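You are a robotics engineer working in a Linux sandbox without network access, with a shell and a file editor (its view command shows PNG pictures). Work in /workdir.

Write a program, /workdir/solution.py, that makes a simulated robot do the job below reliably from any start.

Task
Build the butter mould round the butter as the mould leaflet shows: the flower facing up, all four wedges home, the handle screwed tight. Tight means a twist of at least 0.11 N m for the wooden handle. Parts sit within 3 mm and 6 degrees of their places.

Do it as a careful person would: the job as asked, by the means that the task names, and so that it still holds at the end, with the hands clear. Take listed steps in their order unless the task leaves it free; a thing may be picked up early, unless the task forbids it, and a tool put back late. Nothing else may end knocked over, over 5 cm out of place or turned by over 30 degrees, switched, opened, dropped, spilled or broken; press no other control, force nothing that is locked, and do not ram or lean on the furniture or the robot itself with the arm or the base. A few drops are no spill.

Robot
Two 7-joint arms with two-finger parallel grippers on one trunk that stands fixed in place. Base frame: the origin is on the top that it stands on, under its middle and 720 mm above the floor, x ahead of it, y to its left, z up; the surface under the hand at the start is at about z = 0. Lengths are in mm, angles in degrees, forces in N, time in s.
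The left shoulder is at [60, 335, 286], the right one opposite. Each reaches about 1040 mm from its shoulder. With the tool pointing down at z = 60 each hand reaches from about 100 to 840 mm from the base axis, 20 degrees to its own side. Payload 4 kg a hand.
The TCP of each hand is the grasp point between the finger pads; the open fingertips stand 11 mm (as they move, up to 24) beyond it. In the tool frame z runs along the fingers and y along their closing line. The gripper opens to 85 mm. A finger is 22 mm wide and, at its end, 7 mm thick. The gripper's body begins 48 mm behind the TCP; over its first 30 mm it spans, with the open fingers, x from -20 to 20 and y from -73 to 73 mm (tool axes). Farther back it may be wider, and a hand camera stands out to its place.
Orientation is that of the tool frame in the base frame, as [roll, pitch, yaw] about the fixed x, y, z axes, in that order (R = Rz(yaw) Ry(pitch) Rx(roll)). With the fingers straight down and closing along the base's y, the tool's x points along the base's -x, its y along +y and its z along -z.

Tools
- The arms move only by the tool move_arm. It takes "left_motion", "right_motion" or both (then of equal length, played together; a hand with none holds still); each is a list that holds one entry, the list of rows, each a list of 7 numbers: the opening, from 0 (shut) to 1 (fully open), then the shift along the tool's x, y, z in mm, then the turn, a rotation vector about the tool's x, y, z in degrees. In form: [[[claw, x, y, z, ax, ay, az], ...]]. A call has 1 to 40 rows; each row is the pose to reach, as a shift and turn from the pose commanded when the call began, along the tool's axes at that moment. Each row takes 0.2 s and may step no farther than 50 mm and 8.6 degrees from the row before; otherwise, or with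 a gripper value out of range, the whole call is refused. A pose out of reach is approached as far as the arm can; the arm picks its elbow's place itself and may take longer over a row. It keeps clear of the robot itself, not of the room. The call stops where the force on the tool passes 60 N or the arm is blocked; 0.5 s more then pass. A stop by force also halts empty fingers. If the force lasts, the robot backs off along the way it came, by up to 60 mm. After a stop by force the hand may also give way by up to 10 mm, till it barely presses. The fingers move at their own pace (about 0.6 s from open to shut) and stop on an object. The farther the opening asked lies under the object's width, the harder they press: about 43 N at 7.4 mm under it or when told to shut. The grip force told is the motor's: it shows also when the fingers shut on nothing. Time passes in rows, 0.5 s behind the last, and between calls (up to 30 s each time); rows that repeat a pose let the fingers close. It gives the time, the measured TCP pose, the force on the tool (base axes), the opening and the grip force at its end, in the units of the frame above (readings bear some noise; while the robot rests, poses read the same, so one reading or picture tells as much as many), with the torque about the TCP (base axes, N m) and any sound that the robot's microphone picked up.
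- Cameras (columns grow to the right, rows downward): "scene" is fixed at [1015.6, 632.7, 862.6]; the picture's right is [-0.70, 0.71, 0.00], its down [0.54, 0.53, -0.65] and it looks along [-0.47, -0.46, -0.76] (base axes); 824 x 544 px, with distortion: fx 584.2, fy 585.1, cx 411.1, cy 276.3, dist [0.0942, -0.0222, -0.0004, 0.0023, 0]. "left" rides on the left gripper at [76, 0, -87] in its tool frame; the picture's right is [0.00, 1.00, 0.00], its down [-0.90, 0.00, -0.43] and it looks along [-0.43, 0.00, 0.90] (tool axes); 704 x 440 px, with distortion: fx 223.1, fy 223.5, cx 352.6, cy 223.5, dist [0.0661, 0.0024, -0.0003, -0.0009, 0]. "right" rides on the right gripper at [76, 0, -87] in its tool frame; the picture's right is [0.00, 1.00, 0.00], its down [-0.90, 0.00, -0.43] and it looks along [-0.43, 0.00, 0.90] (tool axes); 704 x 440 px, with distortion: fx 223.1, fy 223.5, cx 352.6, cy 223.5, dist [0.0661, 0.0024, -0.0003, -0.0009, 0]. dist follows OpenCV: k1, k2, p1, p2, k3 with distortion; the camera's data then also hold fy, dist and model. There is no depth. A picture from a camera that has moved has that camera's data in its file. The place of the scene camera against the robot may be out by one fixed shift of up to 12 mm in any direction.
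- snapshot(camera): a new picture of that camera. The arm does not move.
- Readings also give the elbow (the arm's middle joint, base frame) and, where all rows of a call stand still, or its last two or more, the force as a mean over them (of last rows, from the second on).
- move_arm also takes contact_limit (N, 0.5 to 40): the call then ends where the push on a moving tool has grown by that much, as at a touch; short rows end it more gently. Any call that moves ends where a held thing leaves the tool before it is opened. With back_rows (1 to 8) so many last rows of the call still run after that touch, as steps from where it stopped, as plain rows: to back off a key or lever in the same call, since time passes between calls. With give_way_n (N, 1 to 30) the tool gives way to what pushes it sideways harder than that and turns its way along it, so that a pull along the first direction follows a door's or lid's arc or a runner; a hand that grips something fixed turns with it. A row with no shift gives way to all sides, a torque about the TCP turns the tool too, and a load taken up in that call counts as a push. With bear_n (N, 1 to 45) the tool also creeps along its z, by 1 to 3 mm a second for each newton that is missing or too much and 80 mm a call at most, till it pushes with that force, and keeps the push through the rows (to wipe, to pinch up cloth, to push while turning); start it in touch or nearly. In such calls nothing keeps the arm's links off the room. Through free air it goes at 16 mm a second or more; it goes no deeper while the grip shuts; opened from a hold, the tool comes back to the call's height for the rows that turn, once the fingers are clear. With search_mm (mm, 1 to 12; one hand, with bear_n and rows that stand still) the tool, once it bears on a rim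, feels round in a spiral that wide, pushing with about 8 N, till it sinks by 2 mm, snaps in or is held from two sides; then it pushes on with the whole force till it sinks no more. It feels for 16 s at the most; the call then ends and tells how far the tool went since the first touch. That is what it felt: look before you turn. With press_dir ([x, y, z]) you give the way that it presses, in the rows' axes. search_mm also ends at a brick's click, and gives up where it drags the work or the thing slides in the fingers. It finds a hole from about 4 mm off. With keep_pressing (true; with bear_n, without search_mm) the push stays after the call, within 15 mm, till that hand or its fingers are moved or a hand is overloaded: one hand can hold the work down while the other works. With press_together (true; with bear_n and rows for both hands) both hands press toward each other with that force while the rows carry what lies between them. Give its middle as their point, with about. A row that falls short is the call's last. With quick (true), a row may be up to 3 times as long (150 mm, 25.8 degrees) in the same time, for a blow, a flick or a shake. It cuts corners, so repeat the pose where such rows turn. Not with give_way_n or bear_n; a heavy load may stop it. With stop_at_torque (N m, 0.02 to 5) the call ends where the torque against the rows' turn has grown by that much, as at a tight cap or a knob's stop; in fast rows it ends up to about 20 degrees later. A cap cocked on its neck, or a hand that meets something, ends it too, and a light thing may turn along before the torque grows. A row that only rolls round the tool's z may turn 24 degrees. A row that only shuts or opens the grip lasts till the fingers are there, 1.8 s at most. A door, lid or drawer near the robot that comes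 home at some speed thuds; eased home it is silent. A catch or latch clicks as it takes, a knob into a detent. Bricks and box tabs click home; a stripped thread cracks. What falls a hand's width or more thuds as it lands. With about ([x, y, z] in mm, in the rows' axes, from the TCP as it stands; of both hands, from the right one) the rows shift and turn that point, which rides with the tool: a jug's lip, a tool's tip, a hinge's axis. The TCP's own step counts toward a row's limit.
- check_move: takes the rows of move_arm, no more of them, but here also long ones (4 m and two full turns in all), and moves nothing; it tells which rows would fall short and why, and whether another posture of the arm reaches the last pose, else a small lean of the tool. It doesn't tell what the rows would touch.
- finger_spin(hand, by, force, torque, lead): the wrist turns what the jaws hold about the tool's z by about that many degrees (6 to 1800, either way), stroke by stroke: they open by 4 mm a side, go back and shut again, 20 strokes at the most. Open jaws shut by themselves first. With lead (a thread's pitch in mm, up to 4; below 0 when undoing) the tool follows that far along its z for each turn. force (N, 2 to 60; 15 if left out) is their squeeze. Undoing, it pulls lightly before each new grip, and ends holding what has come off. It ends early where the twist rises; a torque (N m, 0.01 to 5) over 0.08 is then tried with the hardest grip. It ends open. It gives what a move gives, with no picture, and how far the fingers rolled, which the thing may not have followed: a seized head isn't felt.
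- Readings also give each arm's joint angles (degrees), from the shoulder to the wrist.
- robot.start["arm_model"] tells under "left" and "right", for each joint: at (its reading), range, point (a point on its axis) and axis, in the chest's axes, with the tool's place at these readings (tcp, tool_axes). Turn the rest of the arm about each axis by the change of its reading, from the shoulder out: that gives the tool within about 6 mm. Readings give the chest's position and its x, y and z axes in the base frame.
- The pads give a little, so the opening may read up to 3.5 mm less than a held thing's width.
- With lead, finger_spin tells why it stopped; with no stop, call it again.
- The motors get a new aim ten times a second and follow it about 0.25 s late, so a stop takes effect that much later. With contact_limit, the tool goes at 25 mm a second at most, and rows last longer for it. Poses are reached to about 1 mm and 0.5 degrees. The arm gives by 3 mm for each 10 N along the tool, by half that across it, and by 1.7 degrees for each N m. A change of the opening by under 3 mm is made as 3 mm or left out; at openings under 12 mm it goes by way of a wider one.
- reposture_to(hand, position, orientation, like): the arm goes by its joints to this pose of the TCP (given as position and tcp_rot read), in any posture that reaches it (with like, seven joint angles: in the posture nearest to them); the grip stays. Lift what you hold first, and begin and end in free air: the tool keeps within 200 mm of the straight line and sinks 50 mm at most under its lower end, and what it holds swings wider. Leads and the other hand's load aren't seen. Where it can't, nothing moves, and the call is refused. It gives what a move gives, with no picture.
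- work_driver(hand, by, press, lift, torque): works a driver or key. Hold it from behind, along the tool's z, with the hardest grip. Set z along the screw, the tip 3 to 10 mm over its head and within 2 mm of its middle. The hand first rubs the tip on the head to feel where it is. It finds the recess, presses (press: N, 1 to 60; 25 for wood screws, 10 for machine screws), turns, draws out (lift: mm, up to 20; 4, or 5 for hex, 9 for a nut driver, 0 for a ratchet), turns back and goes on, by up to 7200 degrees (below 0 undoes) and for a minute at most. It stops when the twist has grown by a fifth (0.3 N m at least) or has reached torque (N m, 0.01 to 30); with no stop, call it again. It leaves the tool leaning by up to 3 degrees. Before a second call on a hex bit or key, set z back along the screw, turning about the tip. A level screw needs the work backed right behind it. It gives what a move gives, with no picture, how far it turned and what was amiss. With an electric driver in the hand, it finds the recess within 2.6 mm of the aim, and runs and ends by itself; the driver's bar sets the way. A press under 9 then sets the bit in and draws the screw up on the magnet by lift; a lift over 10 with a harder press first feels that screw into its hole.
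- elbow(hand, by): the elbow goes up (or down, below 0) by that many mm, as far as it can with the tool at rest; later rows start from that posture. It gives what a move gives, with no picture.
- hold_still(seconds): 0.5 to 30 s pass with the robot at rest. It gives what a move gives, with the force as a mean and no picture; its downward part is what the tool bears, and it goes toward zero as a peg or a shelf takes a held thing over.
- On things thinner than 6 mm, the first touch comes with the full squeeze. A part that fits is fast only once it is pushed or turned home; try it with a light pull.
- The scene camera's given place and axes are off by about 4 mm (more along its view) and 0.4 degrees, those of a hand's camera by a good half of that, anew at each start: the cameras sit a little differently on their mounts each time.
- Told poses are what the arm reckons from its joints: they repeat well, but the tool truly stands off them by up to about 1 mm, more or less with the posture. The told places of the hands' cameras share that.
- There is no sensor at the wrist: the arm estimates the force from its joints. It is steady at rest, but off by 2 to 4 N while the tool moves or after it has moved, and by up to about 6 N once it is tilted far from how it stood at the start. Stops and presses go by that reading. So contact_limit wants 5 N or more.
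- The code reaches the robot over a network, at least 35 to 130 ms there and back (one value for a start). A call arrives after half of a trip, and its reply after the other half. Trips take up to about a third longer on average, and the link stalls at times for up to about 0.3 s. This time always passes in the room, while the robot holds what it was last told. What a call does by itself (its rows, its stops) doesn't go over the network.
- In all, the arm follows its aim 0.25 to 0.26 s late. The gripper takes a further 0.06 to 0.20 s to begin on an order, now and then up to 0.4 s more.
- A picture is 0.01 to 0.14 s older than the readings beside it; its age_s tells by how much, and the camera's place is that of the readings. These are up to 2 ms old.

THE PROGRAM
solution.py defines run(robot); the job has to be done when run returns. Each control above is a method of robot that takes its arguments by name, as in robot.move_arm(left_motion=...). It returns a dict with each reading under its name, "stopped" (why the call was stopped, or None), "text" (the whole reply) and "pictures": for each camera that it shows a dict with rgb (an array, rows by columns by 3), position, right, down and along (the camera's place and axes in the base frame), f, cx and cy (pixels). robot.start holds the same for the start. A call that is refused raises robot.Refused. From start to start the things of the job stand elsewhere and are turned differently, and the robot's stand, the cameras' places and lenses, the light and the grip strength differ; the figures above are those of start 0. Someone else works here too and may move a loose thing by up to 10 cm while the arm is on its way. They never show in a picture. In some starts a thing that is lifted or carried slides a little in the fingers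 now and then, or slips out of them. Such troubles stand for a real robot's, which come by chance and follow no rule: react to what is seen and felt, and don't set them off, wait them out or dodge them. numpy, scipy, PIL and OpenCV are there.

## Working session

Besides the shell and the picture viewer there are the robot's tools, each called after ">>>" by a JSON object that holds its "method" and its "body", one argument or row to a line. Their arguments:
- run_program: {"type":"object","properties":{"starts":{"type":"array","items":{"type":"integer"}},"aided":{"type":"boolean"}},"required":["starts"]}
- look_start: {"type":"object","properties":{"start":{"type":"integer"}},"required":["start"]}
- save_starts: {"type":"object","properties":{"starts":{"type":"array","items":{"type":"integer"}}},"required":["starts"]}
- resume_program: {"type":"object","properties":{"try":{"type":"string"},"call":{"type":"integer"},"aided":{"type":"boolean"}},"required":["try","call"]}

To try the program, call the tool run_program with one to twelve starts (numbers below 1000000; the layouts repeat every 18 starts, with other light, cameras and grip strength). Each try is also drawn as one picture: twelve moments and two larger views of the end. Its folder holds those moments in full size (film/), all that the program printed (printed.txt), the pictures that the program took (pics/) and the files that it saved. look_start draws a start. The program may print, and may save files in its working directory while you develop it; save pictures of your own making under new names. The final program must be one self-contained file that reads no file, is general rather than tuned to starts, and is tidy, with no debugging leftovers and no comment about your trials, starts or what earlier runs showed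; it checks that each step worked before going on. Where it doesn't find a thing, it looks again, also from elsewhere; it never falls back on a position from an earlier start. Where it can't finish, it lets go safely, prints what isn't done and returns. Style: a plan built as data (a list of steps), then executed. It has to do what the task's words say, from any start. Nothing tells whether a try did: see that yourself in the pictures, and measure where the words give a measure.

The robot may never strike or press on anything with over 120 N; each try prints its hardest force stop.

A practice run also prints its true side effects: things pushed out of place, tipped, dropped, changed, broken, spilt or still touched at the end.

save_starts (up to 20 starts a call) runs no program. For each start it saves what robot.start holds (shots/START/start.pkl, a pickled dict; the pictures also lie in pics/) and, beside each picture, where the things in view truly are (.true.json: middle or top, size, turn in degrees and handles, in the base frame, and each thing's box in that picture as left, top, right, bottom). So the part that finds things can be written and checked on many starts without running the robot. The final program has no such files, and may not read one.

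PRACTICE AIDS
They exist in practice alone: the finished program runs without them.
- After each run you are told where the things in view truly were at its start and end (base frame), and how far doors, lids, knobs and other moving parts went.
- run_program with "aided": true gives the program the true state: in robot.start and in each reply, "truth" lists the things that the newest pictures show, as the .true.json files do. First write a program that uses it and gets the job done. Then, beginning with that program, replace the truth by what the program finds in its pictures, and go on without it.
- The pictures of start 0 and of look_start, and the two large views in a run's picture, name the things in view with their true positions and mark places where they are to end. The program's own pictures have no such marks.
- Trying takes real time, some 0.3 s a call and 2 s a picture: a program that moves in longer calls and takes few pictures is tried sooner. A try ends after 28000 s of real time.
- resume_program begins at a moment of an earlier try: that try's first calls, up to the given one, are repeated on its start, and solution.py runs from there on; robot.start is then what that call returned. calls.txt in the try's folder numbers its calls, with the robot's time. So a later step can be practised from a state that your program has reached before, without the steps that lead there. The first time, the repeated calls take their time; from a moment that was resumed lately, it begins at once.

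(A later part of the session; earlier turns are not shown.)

```bash
cd /workdir && cat parts/f_work.py
```

```text
# ---------------------------------------------------------------- handling the parts

FAST, STEADY, SLOW, CREEP = 38.0, 22.0, 5.0, 1.5       # mm a row

# Places of the hand to look from: x, y, z and heading over the table, or round a spot.
SURVEY = [(480, 580, 230, 90), (500, 380, 230, 90), (510, 170, 230, 90), (510, -30, 220, 90),
          (510, -60, 200, 0), (560, 200, 220, 0), (580, 480, 220, 0), (400, 560, 230, 0)]
ROUND_THE_BASE = [(0, 0, 200, 0), (0, 0, 135, 90), (0, 0, 135, 0), (0, 0, 135, -90)]
ROUND_A_SPOT = [(20, 60, 170, 90), (-30, 60, 170, 0), (30, -40, 170, 0), (-30, -50, 170, -90)]
SHIFTS = [(0, 0), (45, 50), (-40, -45), (-35, 50), (45, -45)]
NUDGES = [(0, 0), (0.8, 0.4), (-0.5, -0.4), (1.8, -0.2)]
SOFT_SQUEEZE = 1.45         # the farthest under the butter's width that the fingers are asked to shut
LEAST_CHANGE = 2.25         # of the opening, that is still made (as 3 mm)
TWIST, PITCH, STROKE = 0.16, 2, 155     # for the handle: N m, mm a turn and degrees at a time
MOST_SURVEYS, MOST_SETBACKS = 7, 24


class Worker:
    def __init__(self, robot, plan):
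        self.hand, self.bench, self.plan = Hand(robot), Bench(), plan
        self.base = next(thing for thing in self.bench.lost if thing.kind == "base")
        self.held = self.grip = self.taken_from = None      # grip is the held thing's pose in the tool's frame
        self.surveys = self.setbacks = self.fruitless = 0

    # ---- getting about

    def clearance(self, tool, opening, floor=0.0):
        solids = [(gripper_shape(round(opening)), tool)] + ([(self.held.shape, tool @ self.grip)] if self.held else [])
        return min(min(self.bench.clearance(shape, pose, self.held), carry(pose, shape.corners)[:, 2].min() - floor)
                   for shape, pose in solids)

    def go(self, *legs, touch=None):
        """Moves the hand and what it holds; with touch it ends at a push of so many N. Returns whether it got there."""
        hand, thing, width = self.hand, self.held, self.hand.width
        arrived = hand.move(*legs, **({"contact_limit": touch} if touch else {}))
        if thing:
            thing.pose = hand.pose @ self.grip
            if hand.width < width - 3 or not hand.holds_something():
                raise Setback(f"the {thing.kind} has slipped", thing)
        if hand.stopped and not (touch or "left the tool" in hand.stopped):
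            raise Setback(f"the arm was {hand.stopped}", thing)
        return arrived

    def bring(self, *legs, touch=None):
        """Like go, with poses of the held thing."""
        return self.go(*((pose @ inv(self.grip), stride) for pose, stride in legs), touch=touch)

    def travel(self, goal):
        """Goes up, across and down to the goal by the lowest way that is clear; the hand turns while it hangs plumb."""
        hand, thing = self.hand, self.held
        margin = 14 + (0.3 * thing.shape.radius if thing and thing.posture != UPRIGHT else 0)      # it may swing in the fingers
        for _ in range(3):
            start, opening = hand.aim, max(hand.width, hand.opening)
            floor = 30 * (norm(start[:2, 3] - goal[:2, 3]) > 90)
            for height in np.arange(min(start[2, 3], goal[2, 3]), 420, 8):
                across = [raised(pose, max(0, height - pose[2, 3])) for pose in (start, goal)]
                if abs(wrist_angle(start) - wrist_angle(goal)) > 15:
                    across[1:1] = map(plumb, list(across))
                across = list(map(within_reach, across))
                poses = [across[0], *(pose for ends in itertools.pairwise(across) for pose in between(*ends, 25))]
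                if all(self.clearance(pose, opening, floor) > margin for pose in poses[::-1]):
                    break
            stops = [pose for pose, after in itertools.pairwise([*across, goal])
                     if min(norm(change_between(pose, other)) for other in (start, after)) > 3] + [goal]
            if self.go(*((pose, STEADY if thing else FAST) for pose in stops)):
                return

    def look_from(self, pose):
        if self.hand.is_contorted():
            self.hand.straighten()
        while self.clearance(within_reach(pose), self.hand.opening) < 15:
            pose = raised(pose, 8)
        self.travel(within_reach(pose))
        self.hand.raise_elbow()
        return self.hand.look()

    def look_round(self, places, x=0.0, y=0.0):
        return [self.look_from(frame(x, y) @ downward(*place)) for place in places]

    # ---- finding things

    def survey(self):
        """Looks over the whole table for what is missing, each time from other places and more thoroughly."""
        hand, bench = self.hand, self.bench
        hand.opening = FULL_OPENING
        if not self.surveys:
            hand.make_ready()
        views = self.look_round(SURVEY, *SHIFTS[self.surveys % len(SHIFTS)])
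        self.surveys += 1
        if bench.table_colour is None:
            views += self.calibrate(views)
        else:
            self.search(views, WORK_AREA, 1 + (self.surveys > 4))
        bench.take_stock(views)
        bench.in_vain.clear()

    def calibrate(self, views):
        """Finds the base, and from close views of it how the camera sits on the hand; returns one of those views."""
        hand, shape = self.hand, self.base.shape
        colour = np.median(np.vstack([hues(view.image[::8, ::8])[view.free[::8, ::8] > 0.9] for view in views]), 0)
        for _, pose in Map(shape, views, WORK_AREA, colour).candidates(resting(shape), np.arange(-90, 90, 2), 3):
            close = self.look_round(ROUND_THE_BASE, *pose[:2, 3])
            found, error = calibrate(pose, close)
            trace("calibrated", found, change_between(np.eye(4), error))
            if found.quality > 0.6:
                hand.camera_error, self.bench.table_colour = error, colour
                self.bench.place(self.base, found.pose)
                for view in views:
                    view.camera = told_camera(view.picture) @ error
                return close[-1:]
        raise Setback("the base has not been found")

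    def haunts(self, thing):
        """Poses near which a lost thing is likely to be."""
        yield thing.pose
        yield from (self.seat_of(step) for step in self.open_steps() if step.kind == thing.kind)
        if thing.kind == "wedge":
            yield from self.bench.free_holes(thing, np.eye(4))
        elif self.taken_from is not None:
            yield self.taken_from

    def search(self, views, area, depth=3):
        """Searches pictures for the things that were lost in an area; a find is believed only after a closer look."""
        bench = self.bench
        while lost := [thing for thing in bench.lost if is_within(thing.middle, area)]:
            hints = {}
            for thing in lost:
                hints.setdefault(thing.kind, []).extend(pose for pose in self.haunts(thing) if is_within(pose[:3, 3], area))
            if not any(self.believe(suspect, views) for suspect in bench.suspects(views, area, hints, depth)):
                self.fruitless += depth > 1
                return
            self.fruitless = 0

    def believe(self, suspect, views):
        """Looks closely at a suspect, and takes it, in whatever posture fits best, for a lost thing if the views bear it out."""
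        bench, height = self.bench, carry(suspect.pose, suspect.shape.corners)[:, 2].max() + 55
        place = np.clip(suspect.middle[:2], *np.transpose(HANDY_AREA))
        close = [self.look_from(downward(*place, height, heading) @ frame(-25, heading / 5)) for heading in (-90, 0, 90)]
        views += close
        fits = [max((bench.refit(Thing(suspect.kind, raised(suspect.pose, lift)), close, (2, 2, 2, 0, 0, 0))
                     for lift in range(-12, 13, 4)), key=lambda found: found.quality)]
        trace("suspect", suspect, fits[0], close)
        if suspect.kind in ALIKE_TURNED_OVER:
            over = frame(*suspect.shape.middle, roll=180) @ frame(*-suspect.shape.middle)
            fits.append(bench.refit(Thing(suspect.kind, fits[0].pose @ over), close))
            trace("over", fits[-1])
        area = around(suspect.middle, 30)
        fits += bench.fallen_guesses(Map(suspect.shape, close, area, bench.table_colour), suspect.kind, bench.stages(area)[0])
        count, least = len(bench.lost), max(0.44, 0.55 - 0.02 * self.fruitless)
        bench.admit([(suspect.kind, found) for found in fits
                     if found.quality > least and not bench.follows_an_edge(Thing(suspect.kind, found.pose), close)])
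        return len(bench.lost) < count

    def look_again(self, spot, doubtful=None):
        """Looks round a spot, checks what stands there and searches it for what has gone."""
        bench, area = self.bench, around(spot, 140)
        self.hand.opening = FULL_OPENING
        place = np.clip(spot[:2], *np.transpose(HANDY_AREA)) + 0.4 * np.array(SHIFTS[self.setbacks % len(SHIFTS)])
        views = self.look_round(ROUND_A_SPOT, *place)
        bench.lose(doubtful)
        self.search(views, area, 1)
        bench.review(views, area)
        self.search(views, area)

    # ---- picking up and putting down

    def fetch(self, thing, step, aside=False):
        """Picks a part up to fit it, or only sets it aside; one that lies fallen is first set upright in the open."""
        for _ in range(8):
            self.bench.in_vain.append(Thing(thing.kind, thing.pose))
            plan = thing.misses < 2 and self.approach(thing, step, aside)
            if not plan:
                self.draw_out(thing)
                continue
            (grip, place, is_seat), self.taken_from = plan, thing.pose
            thing.misses, thing.seated = thing.misses + 1, None
            self.grasp(thing, grip)
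            thing.misses, self.bench.in_vain = 0, []
            self.lift()
            if is_seat:
                self.grip = self.grip @ inv(place) @ self.seat_of(step)
                return
            self.set_down(place)
            if aside:
                return
        raise Setback(f"the {thing.kind} could not be set upright", thing)

    def clear_the_way(self, thing, step):
        """Sets aside what has fallen onto a part or onto its seat."""
        seat, grip = self.seat_of(step), USUAL_GRIPS[thing.kind][0]
        solids = [(thing.shape, raised(seat, height)) for height in (2, 30)]
        solids.append((gripper_shape(round(grip.width)), seat @ grip.tool))
        for _ in range(4):
            if other := self.bench.in_the_way(thing, solids):
                self.fetch(other, step, aside=True)

    def approach(self, thing, step, aside):
        """Plans a grip and brings the fingers before the thing, looking at it from two places."""
        for _ in range(3):
            plan = GripPlanner(self.bench, thing, self.seat_of(step)).plan(aside)
            if not plan:
                return None
            grip = plan[0]
            tool, self.hand.opening = thing.pose @ grip.tool, grip.opening
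            back = frame(z=carry(inv(grip.tool), thing.shape.corners)[:, 2].min() - fingertip(grip.width) - 20)
            beside = downward(*thing.middle[:2], (tool @ back)[2, 3] + 25, heading_of(tool)) @ frame(-55, 35)
            views = [self.look_from(beside), self.look_from(tool @ back)]
            found = self.bench.refit(thing, views, SHOVE)
            trace("inspect", thing, found, views)
            if found.quality + found.latest < 0.95:
                raise Setback(f"the {thing.kind} is not where it was", thing)
            self.bench.place(thing, found.pose)
            if norm(change_between(tool, thing.pose @ grip.tool) / [4, 4, 4, 8, 8, 8]) < 1:
                break
        self.go((thing.pose @ grip.tool @ back, STEADY))
        return plan

    def draw_out(self, thing):
        """Presses the shut fingers lightly on a thing that they cannot take, and slides it to where it lies freer."""
        hand, thing.misses = self.hand, 0
        start, end = GripPlanner(self.bench, thing).drag()
        hand.opening = 0
        self.travel(raised(start, 30))
        if thing.kind == "butter":
            self.go((raised(start, 5), SLOW), (raised(start, -1.2), 1), touch=5)
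        elif not self.go((raised(start, 5), SLOW), (raised(start, -4), 1), touch=6):
            self.go((raised(hand.aim, -3), 1))
        self.go((raised(end, hand.aim[2, 3] - end[2, 3]), 4), touch=14)
        thing.pose = frame(*(hand.pose - start)[:2, 3]) @ thing.pose
        self.go((raised(hand.aim, 30), 15))
        self.look_again(thing.middle, thing)
        if thing in self.bench.lost:
            raise Setback(f"the {thing.kind} is not where it was")

    def grasp(self, thing, grip):
        """Goes in along the fingers and shuts them."""
        hand, tool, width = self.hand, thing.pose @ grip.tool, grip.width
        self.go((tool, SLOW), touch=8)
        if norm(change_between(tool, hand.pose)) > 4.5:
            raise Setback(f"the fingers did not get to the {thing.kind}", thing)
        if thing.kind == "butter":
            width = self.shut_softly(width)
        else:
            hand.set_opening(0)
        if not (hand.holds_something() and -4 < hand.width - width < 2):
            raise Setback(f"the fingers missed the {thing.kind}", thing)
        self.held = thing
        self.grip = inv(tool @ from_change(change_between(tool, hand.pose) * [1, 0, 1, 0, 1, 0])) @ thing.pose

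    def shut_softly(self, width):
        """Squares the butter between the fingers; then they make their least step from just off its faces,
        anew till they hold with about 2 N. Returns the width that they have met."""
        hand = self.hand
        hand.set_opening(width + 0.3)
        for attempt in range(14):
            hand.set_opening(width + 5 + 0.37 * attempt % 1)
            hand.set_opening(width + 0.8 - 0.1 * (attempt % 3))
            hand.set_opening(max(hand.width - LEAST_CHANGE, width - SOFT_SQUEEZE))
            squeeze = hand.felt_squeeze()
            trace("soft", hand.width, squeeze)
            if squeeze > 1.9 - 0.05 * attempt:
                break
            if hand.width < width - 0.9:
                width -= 0.1 if squeeze > 0.6 else 0.8
        return width

    def lift(self):
        """Raises the held thing; one that has fallen under something is first drawn out sideways."""
        start, opening = self.hand.aim, self.hand.width
        least = min(self.clearance(start, opening), 0) - 2

        def is_open(free):
            poses = between(start, free, 6) + between(free, raised(free, 48), 8)
            return all(self.clearance(pose, opening) > least for pose in poses)

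        if self.held.posture != self.held.habit.posture and not is_open(start):
            ways = (frame(*shift) @ start for reach in (15, 30, 50) for shift in ring(reach, 2, 8))
            self.go((next(filter(is_open, ways), start), SLOW))
        self.go((raised(self.hand.aim, 14), 8))

    def can_put(self, pose):
        """Whether the arm can give the held thing this pose, as it sits in the fingers."""
< truncated lines 285-296 >
...return self.taken_from

    def set_down(self, pose, hover=42):
        """Lowers the held thing till it rests, elsewhere if it has turned too far in the fingers or something is in the way."""
        thing = self.held
        for pose in (pose, self.taken_from):
            for _ in range(3):
                self.travel(raised(pose, hover) @ inv(self.grip))
                is_seen = self.see_held(self.hand.look())
                if not self.can_put(pose):
                    pose = self.place_to_rest()
                if norm(change_between(raised(pose, hover), thing.pose)) < 8:
                    break
            depth = 30 * (thing.kind == "wedge" and pose[2, 2] > 0.9)       # of a hole in the rail
            self.bring((raised(pose, depth + 4), SLOW), (raised(pose, depth - 4), CREEP), (raised(pose, -4), 3), touch=6)
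            if thing.middle[2] < carry(pose, thing.shape.middle)[2] + 6 + depth / 2 or not is_seen:
                break
        self.let_go()
        thing.move_to(pose)

    def let_go(self, room=14, back=40):
        hand, self.held = self.hand, None
        hand.set_opening(hand.width + room)
        self.go((hand.aim @ frame(z=-back), 15))

    def free_the_hand(self):
        """Puts down what is held, in the open or where it came from, and draws the fingers back."""
        hand, thing = self.hand, self.held
        hand.send(np.zeros((2, 6)))
        if thing and hand.holds_something() and self.taken_from is not None:
            self.set_down(self.place_to_rest(), 100)
        else:
            self.let_go(8 * (hand.squeeze > 0.7))

    # ---- looking at the work

    def see_held(self, view):
        """Updates how the held thing sits in the fingers, as it may have slid; returns whether it was made out."""
        thing, pose = self.held, view.tool @ self.grip
        pivot, others = view.tool @ frame(z=fingertip(self.hand.width) - 10), self.bench.solids(thing)

        def slid(turn):
            turned = pivot @ frame(pitch=turn) @ inv(pivot) @ pose
            return fit(thing.shape, turned, (1.2, 0.5, 3, 0.5, 3, 2), [view], others, pivot, (8, 0, 13, 0, 12, 0))

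        found = unless_beaten(fit(thing.shape, pose, (0.5, 0.3, 0.6, 0.2, 0.3, 0.4), [view], others, pivot), slid(0), 0.06)
        if found.quality < 0.55:
            found = unless_beaten(found, max(map(slid, (-66, -44, -22, 22, 44, 66)), key=lambda other: other.quality), 0.12)
        trace("held", thing, found, [view], change_between(pivot, found.pose @ inv(pose) @ pivot))
        if found.quality > 0.4:
            self.grip, thing.pose = inv(view.tool) @ found.pose, found.pose
        return found.quality > 0.4

    def see_held_aside(self):
        """Looks at the held thing before other backgrounds, as its edges may fade into one; if it is seen, it is brought back."""
        pose = self.held.pose
        for turn in (35, -35):
            self.travel(raised(pose, 60) @ frame(yaw=turn) @ inv(self.grip))
            if self.see_held(self.hand.look()):
                self.travel(pose @ inv(self.grip))
                return True
        return False

    def see_mould(self, view, kind=None):
        """Updates the place of the base with all that is fitted, and then those of the fitted parts of one kind."""
        bench, base = self.bench, self.base
        fitted = [thing for thing in bench.things if thing.seated]
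        mould = base.shape.joined_by([(thing.shape, inv(base.pose) @ thing.pose) for thing in fitted])
        found = fit(mould, base.pose, (2, 2, 0.2, 0.03, 0.03, 1), [view], bench.solids(base, *fitted), scan=(12, 12, 0, 0, 0, 5))
        trace("base", base, found, [view])
        if found.quality < 0.33:
            raise Setback("the base is not where it was", base)
        bench.place(base, found.pose)
        for thing in bench.of_kind(kind):
            if thing.seated:
                found = fit(thing.shape, thing.pose, (0.3, 0.3, 0.1, 0.1, 0.1, 0.3), [view], bench.solids(thing))
                trace("base:host", thing, found, [view], change_between(thing.pose, found.pose))
                if found.quality > 0.55:
                    thing.pose = found.pose
                elif found.quality < 0.47 and found.count > 55 and not bench.is_locked(thing):
                    raise Setback(f"the {thing.seated.name} has left its place", thing)

    def seat_of(self, step):
        """Where a part belongs; it shares the play of the ends in their slots, or that of the lid."""
        seat = self.base.pose @ step.seat
        hosts = [thing for thing in self.bench.of_kind(step.host) if thing.seated]
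        weights = np.array([1 / norm(host.middle[:2] - seat[:2, 3]).clip(1) ** 4 for host in hosts])
        for host, weight in zip(hosts, weights / weights.sum()):
            seat[:2, 3] += weight * (host.pose - self.base.pose @ host.seated.seat)[:2, 3]
        return seat

    def is_near_seat(self, thing, step, limits=(3, 3, 3, 6)):
        """Whether a part is square to its seat, and within limits of it along the seat's axes and in tilt."""
        there = inv(self.seat_of(step)) @ thing.pose
        square = thing.kind == "handle" or abs(there[0, 1]) < 0.1
        return square and (np.r_[abs(there[:3, 3]), angle_between(there[:3, 2], UP)] < limits).all()

    def line_up(self, step, far, near):
        """Brings the held part before its seat, looking from the far place and then from the near one."""
        self.travel(self.seat_of(step) @ far @ inv(self.grip))
        for glance in range(4):
            view = self.hand.look()
            is_known = self.see_held(view) or glance > 0 or self.see_held_aside()
            if not is_known or angle_between(self.grip[:3, 2], -UP) > 16:
                raise Setback(f"the {step.name} does not sit in the fingers as it should", self.held)
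            self.see_mould(view, step.host)
            goal = self.seat_of(step) @ near
            if norm(change_between(goal, self.held.pose)) < 2:
                break
            self.bring((goal, SLOW), touch=8)
        return self.seat_of(step)

    def confirm(self, thing, step):
        """Looks whether a part sits in its seat, from a second and a third place if one does not tell."""
        seat, views = self.seat_of(step), []
        heading, thing.pose = np.clip(heading_of(self.hand.aim), -100, 100), seat
        for shift in ((-45, 35), (-30, -45), (10, 10)):
            height = carry(seat, thing.shape.corners)[:, 2].max() + 40
            views.append(self.look_from(downward(*seat[:2, 3], height, heading) @ frame(*shift)))
            self.see_mould(views[-1])
            seat, others = self.seat_of(step), self.bench.solids(thing)
            found = fit(thing.shape, seat, (2, 2, 1.5, 1, 1, 2), views, others)
            trace("confirm", thing, found, views, change_between(seat, found.pose))
            is_seen = found.quality > max(thing.habit.gone, 0.55 - 0.05 * len(views))
            if is_seen and self.is_near_seat(Thing(thing.kind, found.pose), step):
                thing.pose, thing.seated = fit(thing.shape, seat, (0.5, 0.5, 0.1, 0.05, 0.05, 0.5), views, others).pose, step
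                return
        raise Setback(f"the {step.name} does not sit in its place", thing)

    # ---- the ways in which parts are fitted

    def sink(self, step):
        """Lowers the held part into its seat, feeling for anything in its way."""
        for nudge in NUDGES:
            seat = self.line_up(step, frame(z=step.entry + 28), frame(z=step.entry + 4)) @ frame(*nudge)
            self.bring((raised(seat, step.entry + 2), 2), (raised(seat, step.entry - 4), CREEP),
                       (raised(seat, min(step.entry - 4, 3)), np.clip(step.entry / 8, CREEP, SLOW)),
                       (raised(seat, -1), CREEP), touch=6)
            trace("down", change_between(seat, self.held.pose))
            if self.held.pose[2, 3] - seat[2, 3] < max(4.5, step.play[2] - 1):
                return
            self.bring((raised(seat, step.entry + 8), SLOW))
        raise Setback(f"the {step.name} does not go into its place")

    def release(self, thing, step):
        if self.held:
            self.let_go()

    def let_settle(self, floor):
        """Lets the held part stand level on the floor that it touches, and takes it again."""
        hand, thing, width = self.hand, self.held, self.hand.width
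        hand.set_opening(width + 5)
        hand.set_opening(0)
        if abs(hand.width - width) > 2:
            raise Setback(f"the {thing.kind} has slipped", thing)
        level = frame(*thing.pose[:2, 3], floor, yaw=bearing(thing.pose[:, 0]))
        found = fit(thing.shape, level, (1, 0.3, 0.02, 0.02, 0.02, 0.3), [hand.look()], self.bench.solids(thing))
        trace("settled", thing, found, change_between(level, found.pose))
        self.grip, thing.pose = inv(hand.pose) @ found.pose, found.pose

    def hang_on_tenons(self, step):
        """Stands the held side on the base and slides it onto the tenons, as far as the fingers leave room."""
        out = np.sign(step.seat[0, 3])
        for along, up in NUDGES:
            seat = self.line_up(step, frame(y=out * 52, z=18), frame(y=out * 44, z=4))
            self.bring((seat @ frame(y=out * 44, z=-4), CREEP), touch=5)
            trace("touched", change_between(seat, self.held.pose))
            self.let_settle(seat[2, 3])
            self.bring(*((seat @ frame(along, out * distance, 0.7 + up), stride)
                         for distance, stride in ((41, CREEP), (33, CREEP), (20, 3))), touch=9)
            trace("slid", change_between(seat, self.held.pose))
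            if abs(change_between(seat, self.held.pose)[1]) < 29:
                return self.let_go(7, 32)
            self.bring((seat @ frame(y=out * 46, z=0.7), SLOW))
        raise Setback(f"the {step.name} does not go onto the tenons")

    def push_home(self, side, step):
        """Takes a side by its top edge and pushes it against the ends."""
        out, seat = np.sign(step.seat[0, 3]), self.seat_of(step)
        side.pose = seat @ frame(y=(inv(seat) @ side.pose)[1, 3])
        self.hand.opening, self.taken_from = SIDE_TOP_GRIP.opening, None
        self.see_mould(self.look_from(raised(side.pose @ SIDE_TOP_GRIP.tool, 36)), step.host)
        seat = self.seat_of(step)
        self.grasp(side, SIDE_TOP_GRIP)
        for push in (6, 9, 12):
            self.bring((seat @ frame(y=-out * 0.7, z=0.4), 2.5), touch=push)
            trace("home", change_between(seat, side.pose))
            if out * change_between(seat, side.pose)[1] < 1:
                break
        self.let_go(7, 30)

    def screw_tight(self, handle, step):
        """Turns the handle down, each stroke from the middle of the mould; at a second attempt it is loosened first."""
        hand, grip, again = self.hand, USUAL_GRIPS["handle"][0], not self.held
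        middle = (self.seat_of(step) + self.base.pose @ step.seat)[:2, 3] / 2
        tool = downward(*middle, (handle.pose @ grip.tool if again else hand.pose)[2, 3], 60)
        self.held = None
        hand.set_opening(grip.width + 12)
        if again:
            self.travel(raised(tool @ frame(yaw=STROKE), 48))
            self.go((tool @ frame(yaw=STROKE), SLOW), touch=8)
            hand.spin(-STROKE, lead=-PITCH)
            hand.set_opening(grip.width + 12)
        for stroke in range(12):
            self.go((raised(tool, -PITCH * stroke * STROKE / 360), SLOW))
            hand.spin(STROKE, lead=PITCH, torque=TWIST)
            trace("spun", hand.stopped, hand.pose)
            if "rose to the torque" in (hand.stopped or ""):
                return self.let_go(6, 45)
        raise Setback("the handle does not get tight", handle)

    def close_up(self, handle, step):
        """Pushes the sides, which the twist has spread, back against the ends with the shut fingers."""
        handle.pose, self.hand.opening = self.seat_of(step), 0
        for out in (1, -1):
            before, against = (self.base.pose @ downward(out * x, 0, 84 + fingertip(0)) for x in (62, 54.3))
            self.travel(raised(before, 25))
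            self.go((before, SLOW), (against, CREEP), touch=8)
            self.go((before, SLOW), (raised(before, 25), 15))

    # ---- working through the plan

    def open_steps(self):
        return [step for step in self.plan if not any(thing.seated is step for thing in self.bench.things)]

    def part_for(self, step):
        """The loose part that is to go in next; the table is surveyed while something is missing."""
        bench = self.bench
        for _ in range(2):
            needed = {"base", step.kind} & set(bench.lost_kinds())
            if bench.lost and self.surveys < (MOST_SURVEYS if needed else 2):
                self.survey()
        loose = [thing for thing in bench.of_kind(step.kind) if not thing.seated]
        for thing in bench.lost:
            if thing is self.base or thing.kind == step.kind and not loose:
                raise Setback(f"the {thing.kind} has not been found", thing)
        return min(loose, key=lambda thing: norm(thing.middle - self.seat_of(step)[:3, 3]))

    def perform(self, step):
        thing = self.part_for(step)
        if not self.is_near_seat(thing, step, step.play):
            self.clear_the_way(thing, step)
            self.fetch(thing, step)
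            step.begin(self, step)
        for finish in step.finish:
            finish(self, thing, step)
        self.confirm(thing, step)
        if not self.open_steps():
            self.look_again(self.base.middle)
            if undone := self.open_steps():
                raise Setback(f"the {undone[0].name} has left its place")

    def recover(self, setback):
        """Frees the hand, and looks again at what a setback has put in doubt."""
        doubtful, spot = setback.thing, self.hand.pose[:3, 3]
        self.free_the_hand()
        if self.bench.things:
            self.look_again(doubtful.middle if doubtful else spot, doubtful)

    def work(self):
        """Takes the open steps in their order; after a setback it recovers and goes on with the first that is open."""
        setback = None
        while self.open_steps() and self.setbacks < MOST_SETBACKS:
            try:
                if setback:
                    self.recover(setback)
                    setback = None
                else:
                    self.perform(self.open_steps()[0])
            except Setback as trouble:
                print(f"Setback: {trouble}.")
                setback = trouble
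                self.setbacks += 1

    def withdraw(self):
        """Puts down whatever is held and takes the hand away from the work."""
        for _ in range(3):
            try:
                if self.held or self.hand.holds_something():
                    self.free_the_hand()
                return self.travel(downward(*REST))
            except Setback as setback:
                print(f"Setback: {setback}.")
        self.hand.set_opening(FULL_OPENING)
```

```bash
cd /workdir && cat parts/e_grips.py; sed -n 283,298p parts/f_work.py
```

```text
# ---------------------------------------------------------------- choosing a grip

@dataclass
class Grip:
    """The fingertips' pose on a part, the part's width there, and how much wider the fingers come."""
    tips: np.ndarray
    width: float
    room: float = 14

    @property
    def tool(self):
        return self.tips @ frame(z=-fingertip(self.width))

    @property
    def opening(self):
        return min(self.width + self.room, FULL_OPENING)


# The grips by which upright parts are fitted, and how far they may be shifted along the part.
USUAL_GRIPS = {
    "end": (Grip(downward(0, 0, 39), 16, 26), ()),
    "side": (Grip(downward(0, 0, 35), 16, 26), (20, -20)),
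    "plate": (Grip(downward(0, 0, 3), 54, 22), (12, -12, 22, -22)),
    "butter": (Grip(downward(0, 0, 8), 52, 22), ()),
    "wedge": (Grip(downward(0, 0, 52), 16, 16), ()),
    "lid": (Grip(downward(0, 0, 16), 26, 24), ()),
    "handle": (Grip(downward(0, 0, 22), 35.5, 24), ()),
}
SIDE_TOP_GRIP = Grip(downward(0, 0, 56.5), 16)


def across(axes, z, half_x, half_y, half_z):
    """Pairs of a block's faces, each as a pose with its y through them, and the block's half sizes in that pose."""
    pairs = {"x": (frame(z=z, yaw=90), (half_y, half_x, half_z)), "y": (frame(z=z), (half_x, half_y, half_z)),
             "z": (frame(z=z, roll=90), (half_x, half_z, half_y))}
    return [pairs[axis] for axis in axes]


# The faces by which a part can be held when it lies otherwise.
FACES = {
    "end": across("xyz", 35.5, 28, 8, 35.5),
    "side": across("yz", 32.5, 88, 8, 32.5),
    "plate": across("yz", 8, 50.8, 26.8, 8),
    "butter": across("yz", 19, 49.7, 26, 19),
    "wedge": across("xy", 50, 4.7, 7.7, 19.7) + across("z", 35, 4.7, 7.7, 35),
    "lid": across("yz", 7.3, 50.8, 26.9, 7.3) + [(frame(z=21.5, yaw=yaw), (3, 13, 6)) for yaw in (0, 90)],
    "handle": [(frame(z=34, yaw=yaw), (3, 17.75, 4.5)) for yaw in (0, 12, -12, 24, -24, 36, -36)] + across("z", 26, 6, 6, 26),
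}
PAD = box(np.arange(-9.75, 10, 1.5), (0,), np.arange(-1, -29, -1.5))     # points of a pad, 2.25 square mm each


def usual_grips(kind):
    """The usual grip and variants of it for tight places, each with its cost."""
    grip, shifts = USUAL_GRIPS[kind]
    for room, back, shift, flip in itertools.product((grip.room, 9), (0, 3, 6), (0, *shifts), (0, 180)):
        cost = back + abs(shift) / 8 + 2 * (room < grip.room)
        yield cost, Grip(grip.tips @ frame(x=shift, z=-back, yaw=flip), grip.width, room)


@functools.cache
def other_grips(kind, *ups):
    """Grips, each with its cost, that keep the gripper off the ground with these directions of the part pointing up."""
    shape, ups, grips = SHAPES[kind], unit(np.array(ups)), []
    for (faces, half), angle, flip in itertools.product(FACES[kind], range(0, 360, 4), (0, 180)):
        width, axes = 2 * half[1], (faces @ frame(pitch=angle) @ frame(yaw=flip))[:3, :3]
        if (ups @ axes[:, 2]).max() > -0.54 or (ups @ axes[:, 0]).min() < -0.66:
            continue
        tips = carry(faces, box(*(np.linspace(-h - 10, h + 10, 9) if k != 1 else (0,) for k, h in enumerate(half))))
        gripper = (gripper_shape(round(width)).corners - UP * fingertip(width)) @ axes.T
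        for up in ups:
            lack = (shape.corners @ up).min() + 1.5 - (gripper @ up).min() - tips @ up
            tips = tips + np.outer(lack.clip(0) / (axes[:, 2] @ up), axes[:, 2])
        for tip in tips[np.unique((tips / 3).round(), axis=0, return_index=True)[1]]:
            touching = (abs(carry(inv(faces), tip + PAD @ axes.T)[:, ::2]) < half[::2]).all(1)
            if touching.sum() >= 19:
                centre, pose = PAD[touching].mean(0), frame(*tip)
                pose[:3, :3] = axes
                lever = norm(carry(inv(pose), shape.middle)[::2] - centre[::2])
                cost = ((lever + 25) / np.sqrt(touching.sum()) + norm(centre + UP * 10) / 10
                        + (angle_between(-axes[:, 2], ups[-1]) / 30) ** 2 + 3 * (width > 68))
                grips += [(cost, Grip(pose, width, 20)), (cost + 1, Grip(pose, width, 8))]
    return grips


class GripPlanner:
    """Finds how a thing can be picked up without touching others, and where it has to be put down first."""

    def __init__(self, bench, thing, seat=np.eye(4)):
        self.bench, self.thing, self.seats = bench, thing, (seat, seat @ HALF_TURN)
        self.free_places = functools.cache(lambda posture, turn: list(itertools.islice(
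            bench.free_places(thing, resting(thing.shape, *posture) @ frame(yaw=turn)), 120)))

    def is_clear(self, grip, pose, margin, along=(0, 20, 50)):
        """Whether the gripper can come to the thing at this pose, and shut."""
        thing = self.thing
        if strain(pose @ grip.tool @ frame(z=-along[-1] - 20)) == np.inf:
            return False
        for back, opening in ((0, grip.width), *((back, grip.opening) for back in along)):
            gripper, tool = gripper_shape(round(opening)), pose @ grip.tool @ frame(z=-back)
            _, ys, zs = carry(tool, gripper.corners).T
            if (zs.min() < min(margin, 0.5) or ys.min() < -300 or ys.max() > 820
                    or opening > grip.width and gap(gripper, tool, thing.shape, pose) < 1
                    or self.bench.clearance(gripper, tool, thing) < margin):
                return False
        return True

    def possible(self, options, pose, margin):
        """Those of the grips that can take the thing at this pose, the best first."""
        costs = sorted(((cost + strain(pose @ grip.tool), grip) for cost, grip in options), key=lambda entry: entry[0])
        return (grip for cost, grip in costs[:2500] if cost < np.inf and self.is_clear(grip, pose, margin))

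    def carry_to(self, places, pose, margin):
        """Grips that take the thing from its pose to one of the places, which differ only in spot and heading."""
        options = other_grips(self.thing.kind, *(tuple(p[2, :3].round(2)) for p in (pose, places[0]))) if places else ()
        unused = dict(enumerate(places))
        for grip in itertools.islice(self.possible(options, pose, margin), 60 if len(places) > 5 else 600):
            for cost, rank in sorted((strain(place @ grip.tool) + rank / 30, rank) for rank, place in unused.items()):
                if cost < np.inf and self.is_clear(grip, places[rank], 1.2, (0, 30)):
                    yield grip, unused.pop(rank), False

    def advance(self, pose, margin):
        """A way to take the thing from this pose to its seat, or a quarter turn nearer to upright, best to where it can go on."""
        turns, now = self.thing.habit.postures, Thing(self.thing.kind, pose).posture
        if pose[2, 2] > 0.9:
            for grip in self.possible(usual_grips(self.thing.kind), pose, margin):
                return grip, min(self.seats, key=lambda seat: strain(seat @ grip.tool)), True
        fallback = None
        for posture, turn in itertools.product(turns, (0, 180)):
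            if turns[posture] < turns[now]:
                for found in itertools.islice(self.carry_to(self.free_places(posture, turn), pose, margin), 4):
                    if self.advance(found[1], 1.4):
                        return found
                    fallback = fallback or found
        return fallback

    def make_room(self, pose, margin):
        """A way to put the thing, lying as it does, where it can be taken further."""
        places = max((self.free_places(self.thing.posture, turn) for turn in (0, 180)),
                     key=lambda places: places[0][2, :3] @ pose[2, :3] if places else -1)
        places = list(itertools.islice((place for place in places if self.advance(place, 1.4)), 5))
        return next(self.carry_to(places, pose, margin), None)

    def plan(self, aside):
        """The grip, the pose that the thing is to get, and whether that is its seat; None if there is no grip."""
        for margin, way in itertools.product((1.4, 0.3, -1.5), (self.advance, self.make_room)[aside:]):
            if found := way(self.thing.pose, margin):
                trace("grip", self.thing, margin, self.thing.pose @ found[0].tool, found[0].opening, found[1], found[1] @ found[0].tool)
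                return found

    def ways_out(self):
        """Shifts along the ground that bring the thing to where it lies freer, the best first."""
        bench, thing, shifts = self.bench, self.thing, []
        afloat = raised(thing.pose, 2)
        least = min(bench.clearance(thing.shape, afloat, thing), 1) - 1.5
        for way in ring(10, 0, 24):
            for count in range(1, 21):
                pose = frame(*count * way) @ afloat
                if bench.clearance(thing.shape, pose, thing) < least:
                    break
                if count > 1 and is_within(thing.middle + count * way, HANDY_AREA):
                    shifts.append((bench.crowding(thing, pose) + count / 3, count * way))
        return [shift for _, shift in sorted(shifts, key=lambda entry: entry[0])]

    def drag(self):
        """The poses between which the shut fingers, pressed on the thing's top, can draw it out of a tight spot."""
        bench, thing, gripper = self.bench, self.thing, gripper_shape(0)
        spots = (thing.pose @ FACES[thing.kind][0][0])[:3, 3] + np.vstack([np.zeros(3), ring(12, 0, 8), ring(24, 0, 8)])
        tops = np.min([bench.ground(spots + offset) for offset in ring(3, 0, 4)], 0)
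        spots[:, 2] = bench.ground(spots)
        starts = [downward(*spot, heading, lean) @ frame(11 * np.sign(lean), 0, -fingertip(0))
                  for spot in spots[tops > bench.ground(spots, thing) + 4][:5]
                  for heading, lean in itertools.product(range(0, 360, 15), (0, 15, -15, 30, -30, 45))]

        def is_open(tool):
            return strain(tool) < np.inf and bench.clearance(gripper, raised(tool, -2), thing) > 2

        starts = sorted((start for start in starts if is_open(start) and is_open(raised(start, 30))
                         and gap(gripper, start, thing.shape, thing.pose) > -2), key=strain)
        for shift, start in itertools.product(self.ways_out()[:60], starts[:25]):
            if all(is_open(frame(*share * shift) @ start) for share in np.linspace(1, 0, 9)):
                trace("drag", thing, start, shift)
                return start, frame(*shift) @ start
        raise Setback(f"the {thing.kind} cannot be gripped where it lies", thing)
    def can_put(self, pose):
        """Whether the arm can give the held thing this pose, as it sits in the fingers."""
        tool, gripper = pose @ inv(self.grip), gripper_shape(round(self.hand.width))
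        room = min(self.bench.clearance(gripper, tool, self.held), carry(tool, gripper.corners)[:, 2].min())
        return room > -2 and strain(tool) < np.inf

    def place_to_rest(self):
        """A free place for the held thing, in a posture near its present one; else where it came from."""
        thing = self.held
        rests = [resting(thing.shape, *posture) @ turn for posture in thing.habit.postures for turn in (np.eye(4), HALF_TURN)]
        for rest in sorted(rests, key=lambda rest: norm(rest[2, :3] - thing.pose[2, :3])):
            if places := list(filter(self.can_put, itertools.islice(self.bench.free_places(thing, rest), 16))):
                return min(places, key=lambda place: strain(place @ inv(self.grip)))
        return self.taken_from

    def set_down(self, pose, hover=42):
```

```bash
cd /workdir && cat parts/d_bench.py
```

```text
# ---------------------------------------------------------------- what stands where

WORK_AREA = ((200, 760), (-260, 760))
HANDY_AREA = ((340, 720), (-180, 700))
HANDY_SPOT = (490, 530)

# How far a thing may be off a pose found for it, along and about upright axes.
FLAT = (4, 4, 0.001, 0.001, 0.001, 4)
STANDING = (4, 4, 0.5, 0.1, 0.1, 4)
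LEANING = (4, 4, 3, 6, 6, 6)
SHOVE, NUDGE, TIPPING = (13, 13, 0, 0, 0, 12), (3, 3, 0, 0, 0, 3), (0, 0, 7, 7, 7, 0)

# Postures as roll, pitch and yaw; the yaw lays the axis of the next quarter turn toward upright along x.
UPRIGHT, ON_END, ON_FACE, ON_EDGE = (0, 0, 0), (0, -90, 90), (90, 0, 0), (90, 0, 90)
LYING = (0, 86, 90)


@dataclass
class Habit:
    """What is known of a kind of thing before looking."""
    number: int = 1
    levels: tuple = (0,)                        # heights at which it is laid out
    fallen: dict = field(default_factory=dict)  # other postures, with their quarter turns from upright
    posture: tuple = UPRIGHT                    # as it is laid out
    sure: float = 0.48                          # the share of its edges that must be met to find it
    gone: float = 0.5                           # and the share under which it is not where it was
    spread: tuple = STANDING
    scan: tuple = (6, 6, 0, 0, 0, 8)             # how far a first guess may be off
    turns: tuple = (0,)
    yaws: float = 90

    @property
    def postures(self):
        return {UPRIGHT: 0, **self.fallen}


HABITS = {
    "base": Habit(gone=0.34, spread=FLAT),
    "end": Habit(2, (10,), {ON_FACE: 1, (180, 0, 0): 2}),
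    "side": Habit(2, (10,), {ON_END: 1, ON_EDGE: 2}),
    "butter": Habit(1, (10,), {ON_END: 1, ON_EDGE: 2}),
    "plate": Habit(1, (0, 10), {ON_END: 1, ON_EDGE: 2, (180, 0, 90): 2}, sure=0.55, gone=0.58, spread=LEANING),
    "lid": Habit(1, (10,), {ON_END: 1, ON_FACE: 1, (130, 0, 0): 2, (180, 31, 90): 2}),
    "wedge": Habit(4, (12,), {ON_END: 1, ON_FACE: 1, (180, 0, 0): 2}, sure=0.3, gone=0.24, scan=(5, 5, 0, 0, 0, 30)),
    "handle": Habit(1, (0, 10), {LYING: 1, (0, 157, 90): 2, (180, 0, 0): 2}, LYING,
                    sure=0.45, gone=0.4, spread=LEANING, turns=(0, 180)),
    "board": Habit(sure=0.35, gone=0.25, spread=FLAT),
    "rack": Habit(sure=0.35, gone=0.25, spread=FLAT, turns=(0, 180)),
    "leaflet": Habit(sure=0.3, gone=0.2, spread=FLAT, scan=(3, 40, 0, 0, 0, 1), yaws=30),
}
ALIKE_TURNED_OVER = ("plate", "end")
LOADS = {"board": ("end", "side"), "rack": ("butter",)}
NESTING = [{"wedge", "rack"}, {"wedge", "end"}, {"end", "base"}, {"side", "end"}, {"handle", "lid"}]
LOCKED_BY = {"end": "side", "plate": "butter", "butter": "side", "side": "wedge", "lid": "handle"}


@dataclass(eq=False)
class Thing:
    kind: str
    pose: np.ndarray
    seated: object = None       # the step that has fitted it
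    misses: int = 0             # how often the fingers have failed to take it since it was last moved

    @property
    def shape(self):
        return SHAPES[self.kind]

    @property
    def habit(self):
        return HABITS[self.kind]

    @property
    def middle(self):
        return carry(self.pose, self.shape.middle)

    @property
    def posture(self):
        def folded(up):
            return np.r_[abs(up[:2]), up[2]]
        return min(self.habit.postures, key=lambda turn: norm(folded(frame(0, 0, 0, *turn)[2, :3]) - folded(self.pose[2, :3])))

    def coincides_with(self, other):
        corners = carry(inv(other.pose) @ self.pose, self.shape.corners)
        return self.kind == other.kind and abs(other.shape.distance(corners)).max() < 4

    def move_to(self, pose):
        """Takes this pose; that of the round handle is rolled about its axis so that its y lies level."""
        if self.kind == "handle" and pose[2, 2] > -0.99:
            axis = pose[:3, 2]
            level = unit(np.cross(UP, axis) if axis[2] < 0.9 else np.cross(axis, [1, 0, 0]))
            pose = pose.copy()
            pose[:3, :2] = np.c_[np.cross(level, axis), level]
        self.pose = pose


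def leans(*angles):
    """All tilts, in steps of 13 degrees about two level axes, of which the larger is one of these angles."""
    return [frame(roll=roll, pitch=pitch) for roll, pitch in itertools.product(range(-39, 40, 13), repeat=2)
            if max(abs(roll), abs(pitch)) in angles]


def around(point, reach):
    return [(c - reach, c + reach) for c in point[:2]]


def is_within(point, area):
    return all(low < c < high for c, (low, high) in zip(point, area))


def nearest_views(views, point):
    return sorted(views, key=lambda view: norm(view.camera[:3, 3] - point))[:4]


def likeliest(entries, count):
    """The items of the best of these pairs of merit and item."""
    return [item for _, item in sorted(entries, key=lambda entry: -entry[0])[:count]]


def gap(shape, pose, other, place):
    """About how far two shapes are apart; below 0 they overlap."""
    there = inv(place) @ pose
    rough = other.distance(carry(there, shape.middle[None]))[0] - shape.radius
    if rough > 40:
        return rough
    return min(other.distance(carry(there, shape.probes)).min(),
               shape.distance(carry(inv(there), other.probes)).min())


def levelled(shape, pose):
    """The tilt of a pose, and the pose turned about the shape's middle until one of its axes stands upright."""
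    axis = pose[:3, abs(pose[2, :3]).argmax()]
    axis = axis * np.sign(axis[2])
    tilt, middle = angle_between(axis, UP), carry(pose, shape.middle)
    return tilt, from_change(np.r_[middle, tilt * unit(np.cross(axis, UP))]) @ frame(*-middle) @ pose


class Bench:
    """The things on the table, as far as they have been seen."""

    def __init__(self):
        self.things, self.table_colour = [], None
        self.in_vain = []       # things as they were thought to lie when the fingers tried for them
        self.lost = [Thing(kind, frame(*HANDY_SPOT)) for kind, habit in HABITS.items() for _ in range(habit.number)]

    def of_kind(self, *kinds):
        return [thing for thing in self.things if thing.kind in kinds]

    def solids(self, *left_out):
        return [(thing.shape, thing.pose) for thing in self.things if thing not in left_out]

    def clearance(self, shape, pose, *left_out):
        return min([gap(shape, pose, *solid) for solid in self.solids(*left_out)], default=np.inf)

    def ground(self, places, *left_out):
        """The height of the highest surface at each of these places."""
        starts, heights = np.c_[places[:, :2], np.full(len(places), 300.0)], np.zeros(len(places))
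        for shape, pose in self.solids(*left_out):
            share = shape.entry(carry(inv(pose), starts), np.tile(-300 * pose[2, :3], (len(starts), 1)))
            heights = np.maximum(heights, 300 * (1 - share))
        return heights

    def crowding(self, thing, pose):
        """How much stands round a thing at this pose, or how unevenly it rests; what is near and high counts the most."""
        middle, ways = carry(pose, thing.shape.middle), ring(1, 0, 16)
        reaches = ((carry(pose, thing.shape.corners) - middle) @ ways.T).max(0) + np.c_[[0, 8, 20, 35, 55, 75]]
        heights = self.ground((middle + reaches[..., None] * ways).reshape(-1, 3), thing).reshape(reaches.shape)
        heights -= self.ground(middle[None], thing)
        return abs(heights[0]).mean() + (heights - 0.6 * (reaches - reaches[0])).clip(0).mean(1).sum()

    def place(self, thing, pose):
        """Notes where a thing is; the fitted parts go with the base."""
        if thing.kind == "base":
            for part in self.things:
                if part.seated:
                    part.pose = pose @ inv(thing.pose) @ part.pose
        thing.move_to(pose)
        if thing in self.lost:
            self.lost.remove(thing)
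            self.things.append(thing)

    def lose(self, thing):
        if thing in self.things:
            self.things.remove(thing)
            self.lost.append(thing)
            thing.seated = None

    def is_locked(self, thing):
        """Whether a fitted part is hidden or held in its place by a later one."""
        return thing.seated and any(other.seated for other in self.of_kind(LOCKED_BY.get(thing.kind)))

    def refit(self, thing, views, scan=None):
        """The best fit of a thing to these views, from where it is thought to be; a wrong colour lowers its quality."""
        shape, others, spread = thing.shape, self.solids(thing), thing.habit.spread
        if levelled(shape, thing.pose)[0] < 0.5 and spread != LEANING or spread == FLAT:
            found = fit(shape, thing.pose, spread, views, others, scan=scan)
        else:
            found = fit(shape, thing.pose, LEANING, views, others, scan=scan)
            tilt, level = levelled(shape, found.pose)
            if tilt < 3.5 and thing.posture != LYING:
                flat = fit(shape, level, STANDING, views, others)
                found = flat if flat.quality > found.quality - 0.04 else found
        found.quality *= min(1, 0.5 + 2 * colour_match(shape, found.pose, views, self.table_colour))
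        return found

    def guesses(self, chart, kind, rests, hints=(), scans=()):
        """The likeliest fits of a thing that rests in one of these ways, or lies near one of the hints."""
        shape, habit = SHAPES[kind], HABITS[kind]
        yaws = np.arange(-habit.yaws, habit.yaws, min(12, np.degrees(2 * chart.cell / shape.radius)))
        sectors = list(itertools.product(rests, np.array_split(yaws, 4 if kind == "wedge" else 1)))
        peaks = [peak for sector in sectors for peak in chart.candidates(*sector, max(5, 80 // len(sectors)))]

        def swept(pose, limits):
            pivot = upright_pivot(shape, pose)
            merit, moved = sweep(shape, pose, pivot, limits, nearest_views(chart.views, pivot[:3, 3]), ())
            return merit, moved @ inv(pivot) @ pose

        for count, limits in zip((1500, 200, 120, 60), scans or [habit.scan]):
            peaks = [swept(pose, limits) for pose in likeliest(peaks, count)]
            hints = [swept(pose, limits)[1] for pose in hints]
        things = [Thing(kind, pose) for pose in [*hints, *likeliest(peaks, 8 + 5 * habit.number + len(rests) // 16)]]
        return [(kind, self.refit(thing, nearest_views(chart.views, thing.middle))) for thing in things]

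    def has_room_for(self, thing):
        for other in self.things:
            nested = ({thing.kind, other.kind} in NESTING and min(thing.pose[2, 2], other.pose[2, 2]) > 0.8
                      and (other.seated or not (thing.habit.fallen and other.habit.fallen)))
            doubled = other.kind == thing.kind and norm(other.middle - thing.middle) < 9
            overlap = 14 if "leaflet" in (thing.kind, other.kind) else 3       # it is a folded card, open at its ends
            if not nested and (doubled or gap(thing.shape, thing.pose, other.shape, other.pose) < -overlap):
                return False
        return carry(thing.pose, thing.shape.corners)[:, 2].min() > -4

    def is_credible(self, thing):
        """Whether a thing could lie there, and has not been tried for there too often."""
        tries = sum(other.kind == thing.kind and norm(other.middle - thing.middle) < 25 for other in self.in_vain)
        return tries < 5 and self.has_room_for(thing)

    def follows_an_edge(self, thing, views):
        """Whether what looks like a lying wedge is only a long dark edge, along which it fits as well when shifted."""
        if thing.kind != "wedge" or thing.pose[2, 2] > 0.8:
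            return False
        here, *shifted = (fit(thing.shape, thing.pose @ frame(z=shift), (1, 1, 1, 2, 2, 2), views, self.solids()).quality
                          for shift in (0, -10, 10))
        return max(shifted) > here - 0.08

    def is_afloat(self, shape, pose):
        return min(self.clearance(shape, pose), carry(pose, shape.corners)[:, 2].min()) > 4

    def admit(self, guesses):
        """Takes good guesses for lost things, those that explain the most edges first."""
        for kind, found in sorted(guesses, key=lambda guess: -guess[1].count * (guess[1].quality - HABITS[guess[0]].sure)):
            thing = next((thing for thing in self.lost if thing.kind == kind), None)
            if thing and found.quality > thing.habit.sure and self.is_credible(Thing(kind, found.pose)):
                self.place(thing, found.pose)
                trace("found", thing, found)

    def lost_kinds(self):
        return list(dict.fromkeys(thing.kind for thing in self.lost))

    def take_stock(self, views):
        """Searches for all that is missing as it is laid out: everywhere, and then round what stands on each board."""
        def search(kinds, area):
            guesses = []
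            for kind in (kind for kind in self.lost_kinds() if kind in kinds):
                shape, habit = SHAPES[kind], HABITS[kind]
                rests = [frame(z=level, yaw=turn) @ resting(shape, *habit.posture)
                         for level in habit.levels for turn in habit.turns]
                guesses += self.guesses(Map(shape, views, area, self.table_colour), kind, rests)
            self.admit(guesses)

        parts = HABITS.keys() - LOADS.keys()
        search(parts, WORK_AREA)
        for board, load in LOADS.items():
            for kinds, reach in ((parts, 130), ([board], 38)):
                if places := [thing.middle for thing in self.of_kind(*load)]:
                    search(kinds, around((np.min(places, 0) + np.max(places, 0)) / 2, reach))

    def stages(self, area):
        """Heights and tilts at which things may lie: level on what is known, then leaning or piled up, then leaning steeply."""
        grid = np.array(list(itertools.product(*(np.arange(low, high, 5.0) for low, high in area))))
        heights, cells = np.unique((self.ground(grid, *self.of_kind("leaflet")) / 5).round() * 5, return_counts=True)
        levels = {0, 10, *heights[(cells > 40) & (heights < 100)]}
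        return [[*itertools.product(levels, leans(0))],
                [*itertools.product(levels, leans(13, 26)), *itertools.product(range(18, 100, 8), leans(0))],
                [*itertools.product(levels, leans(39))]]

    def fallen_guesses(self, chart, kind, stage, hints=()):
        """The likeliest fits of a part in any posture, at the heights and tilts of one stage."""
        shape, habit = SHAPES[kind], HABITS[kind]
        rests = [frame(z=level, yaw=turn) @ resting(shape, *posture, lean) for level, lean in stage
                 for posture in habit.postures for turn in ((0, 180) if posture[1] or posture[0] % 180 else (0,))]
        return [found for _, found in self.guesses(chart, kind, rests, hints, (NUDGE, habit.scan, TIPPING, NUDGE))]

    def suspects(self, views, area, hints, depth):
        """Parts as they may lie in an area, stage by stage."""
        stages = self.stages(area)
        charts, named = {kind: Map(SHAPES[kind], views, area, self.table_colour) for kind in hints}, []
        for stage, kind in itertools.product(stages[:depth], hints):
            shape, habit = SHAPES[kind], HABITS[kind]
            if not habit.fallen:
                rests = [frame(yaw=turn) @ resting(shape) for turn in habit.turns]
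                self.admit(self.guesses(charts[kind], kind, rests) if stage is stages[0] else [])
                continue
            ranked = sorted(((found.quality - 0.12 * self.is_afloat(shape, found.pose), Thing(kind, found.pose))
                             for found in self.fallen_guesses(charts[kind], kind, stage, hints[kind])), key=lambda entry: -entry[0])
            fresh = (thing for merit, thing in ranked if merit > (0.5 if stage is stages[0] else 0.38)
                     and self.is_credible(thing) and not any(thing.coincides_with(other) for other in named)
                     and not self.follows_an_edge(thing, nearest_views(views, thing.middle)))
            for thing in itertools.islice(fresh, 2):
                named.append(thing)
                yield thing

    def review(self, views, area):
        """Checks the things in an area against new views."""
        for thing in sorted(self.things, key=lambda thing: thing.kind != "base"):
            if is_within(thing.middle, area) and not self.is_locked(thing):
                close = nearest_views(views, thing.middle)
                found = unless_beaten(self.refit(thing, close), self.refit(thing, close, SHOVE), 0.15)
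                trace("review", thing, found)
                has_moved = not thing.seated or norm(carry(found.pose, thing.shape.middle) - thing.middle) > 3
                if found.quality < thing.habit.gone and found.count > 25:
                    self.lose(thing)
                elif found.quality > thing.habit.sure and has_moved:
                    thing.seated = None
                    self.place(thing, found.pose)

    def in_the_way(self, thing, solids):
        """The highest loose part that lies on a thing or reaches into these solids; the butter may be taken out again."""
        parts = [other for other in self.things if other is not thing and other.habit.fallen
                 and (not other.seated or other.kind == "butter" and thing.kind == "end")]
        lying = [other for other in parts if other.middle[2] > thing.middle[2] + 4
                 and gap(thing.shape, thing.pose, other.shape, other.pose) < 1.5
                 or any(gap(*solid, other.shape, other.pose) < 0 for solid in solids)]
        return max(lying, key=lambda other: other.middle[2], default=None)

    def free_holes(self, wedge, rest):
        """A wedge stands only in a hole of the rail."""
        for rack, hole, yaw in itertools.product(self.of_kind("rack"), RAIL_HOLES[::-1], range(0, 360, 30)):
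            place = carry(rack.pose, np.array([*hole, 12]))
            pose = frame(*place, yaw=yaw) @ rest
            if self.clearance(wedge.shape, pose, wedge, rack) > 15:
                yield pose

    def free_places(self, thing, rest):
        """Poses in which a thing could rest this way on a level surface with room round it, the handiest first."""
        if thing.kind == "wedge" and rest[2, 2] > 0.9:
            yield from self.free_holes(thing, rest)
            return
        places = itertools.product(range(380, 661, 35), range(-100, 701, 35))
        places = sorted(places, key=lambda place: 0.5 * norm(place - thing.middle[:2]) + norm(np.subtract(place, HANDY_SPOT)))
        for room, place, yaw in itertools.product((33, 12), places, (0, 180, 90, 270)):
            pose = frame(*place, yaw=yaw + bearing(place - SHOULDER[:2])) @ rest
            footing = np.vstack([carry(pose, thing.shape.corners), pose[:3, 3]])
            under = self.ground(footing + 6 * unit(footing - footing.mean(0)), thing)
            is_level = under.max() < min(13, under.min() + 2)
            if is_level and self.clearance(thing.shape, raised(pose, under[0] + room + 2), thing) > room:
                yield raised(pose, under[0])
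```

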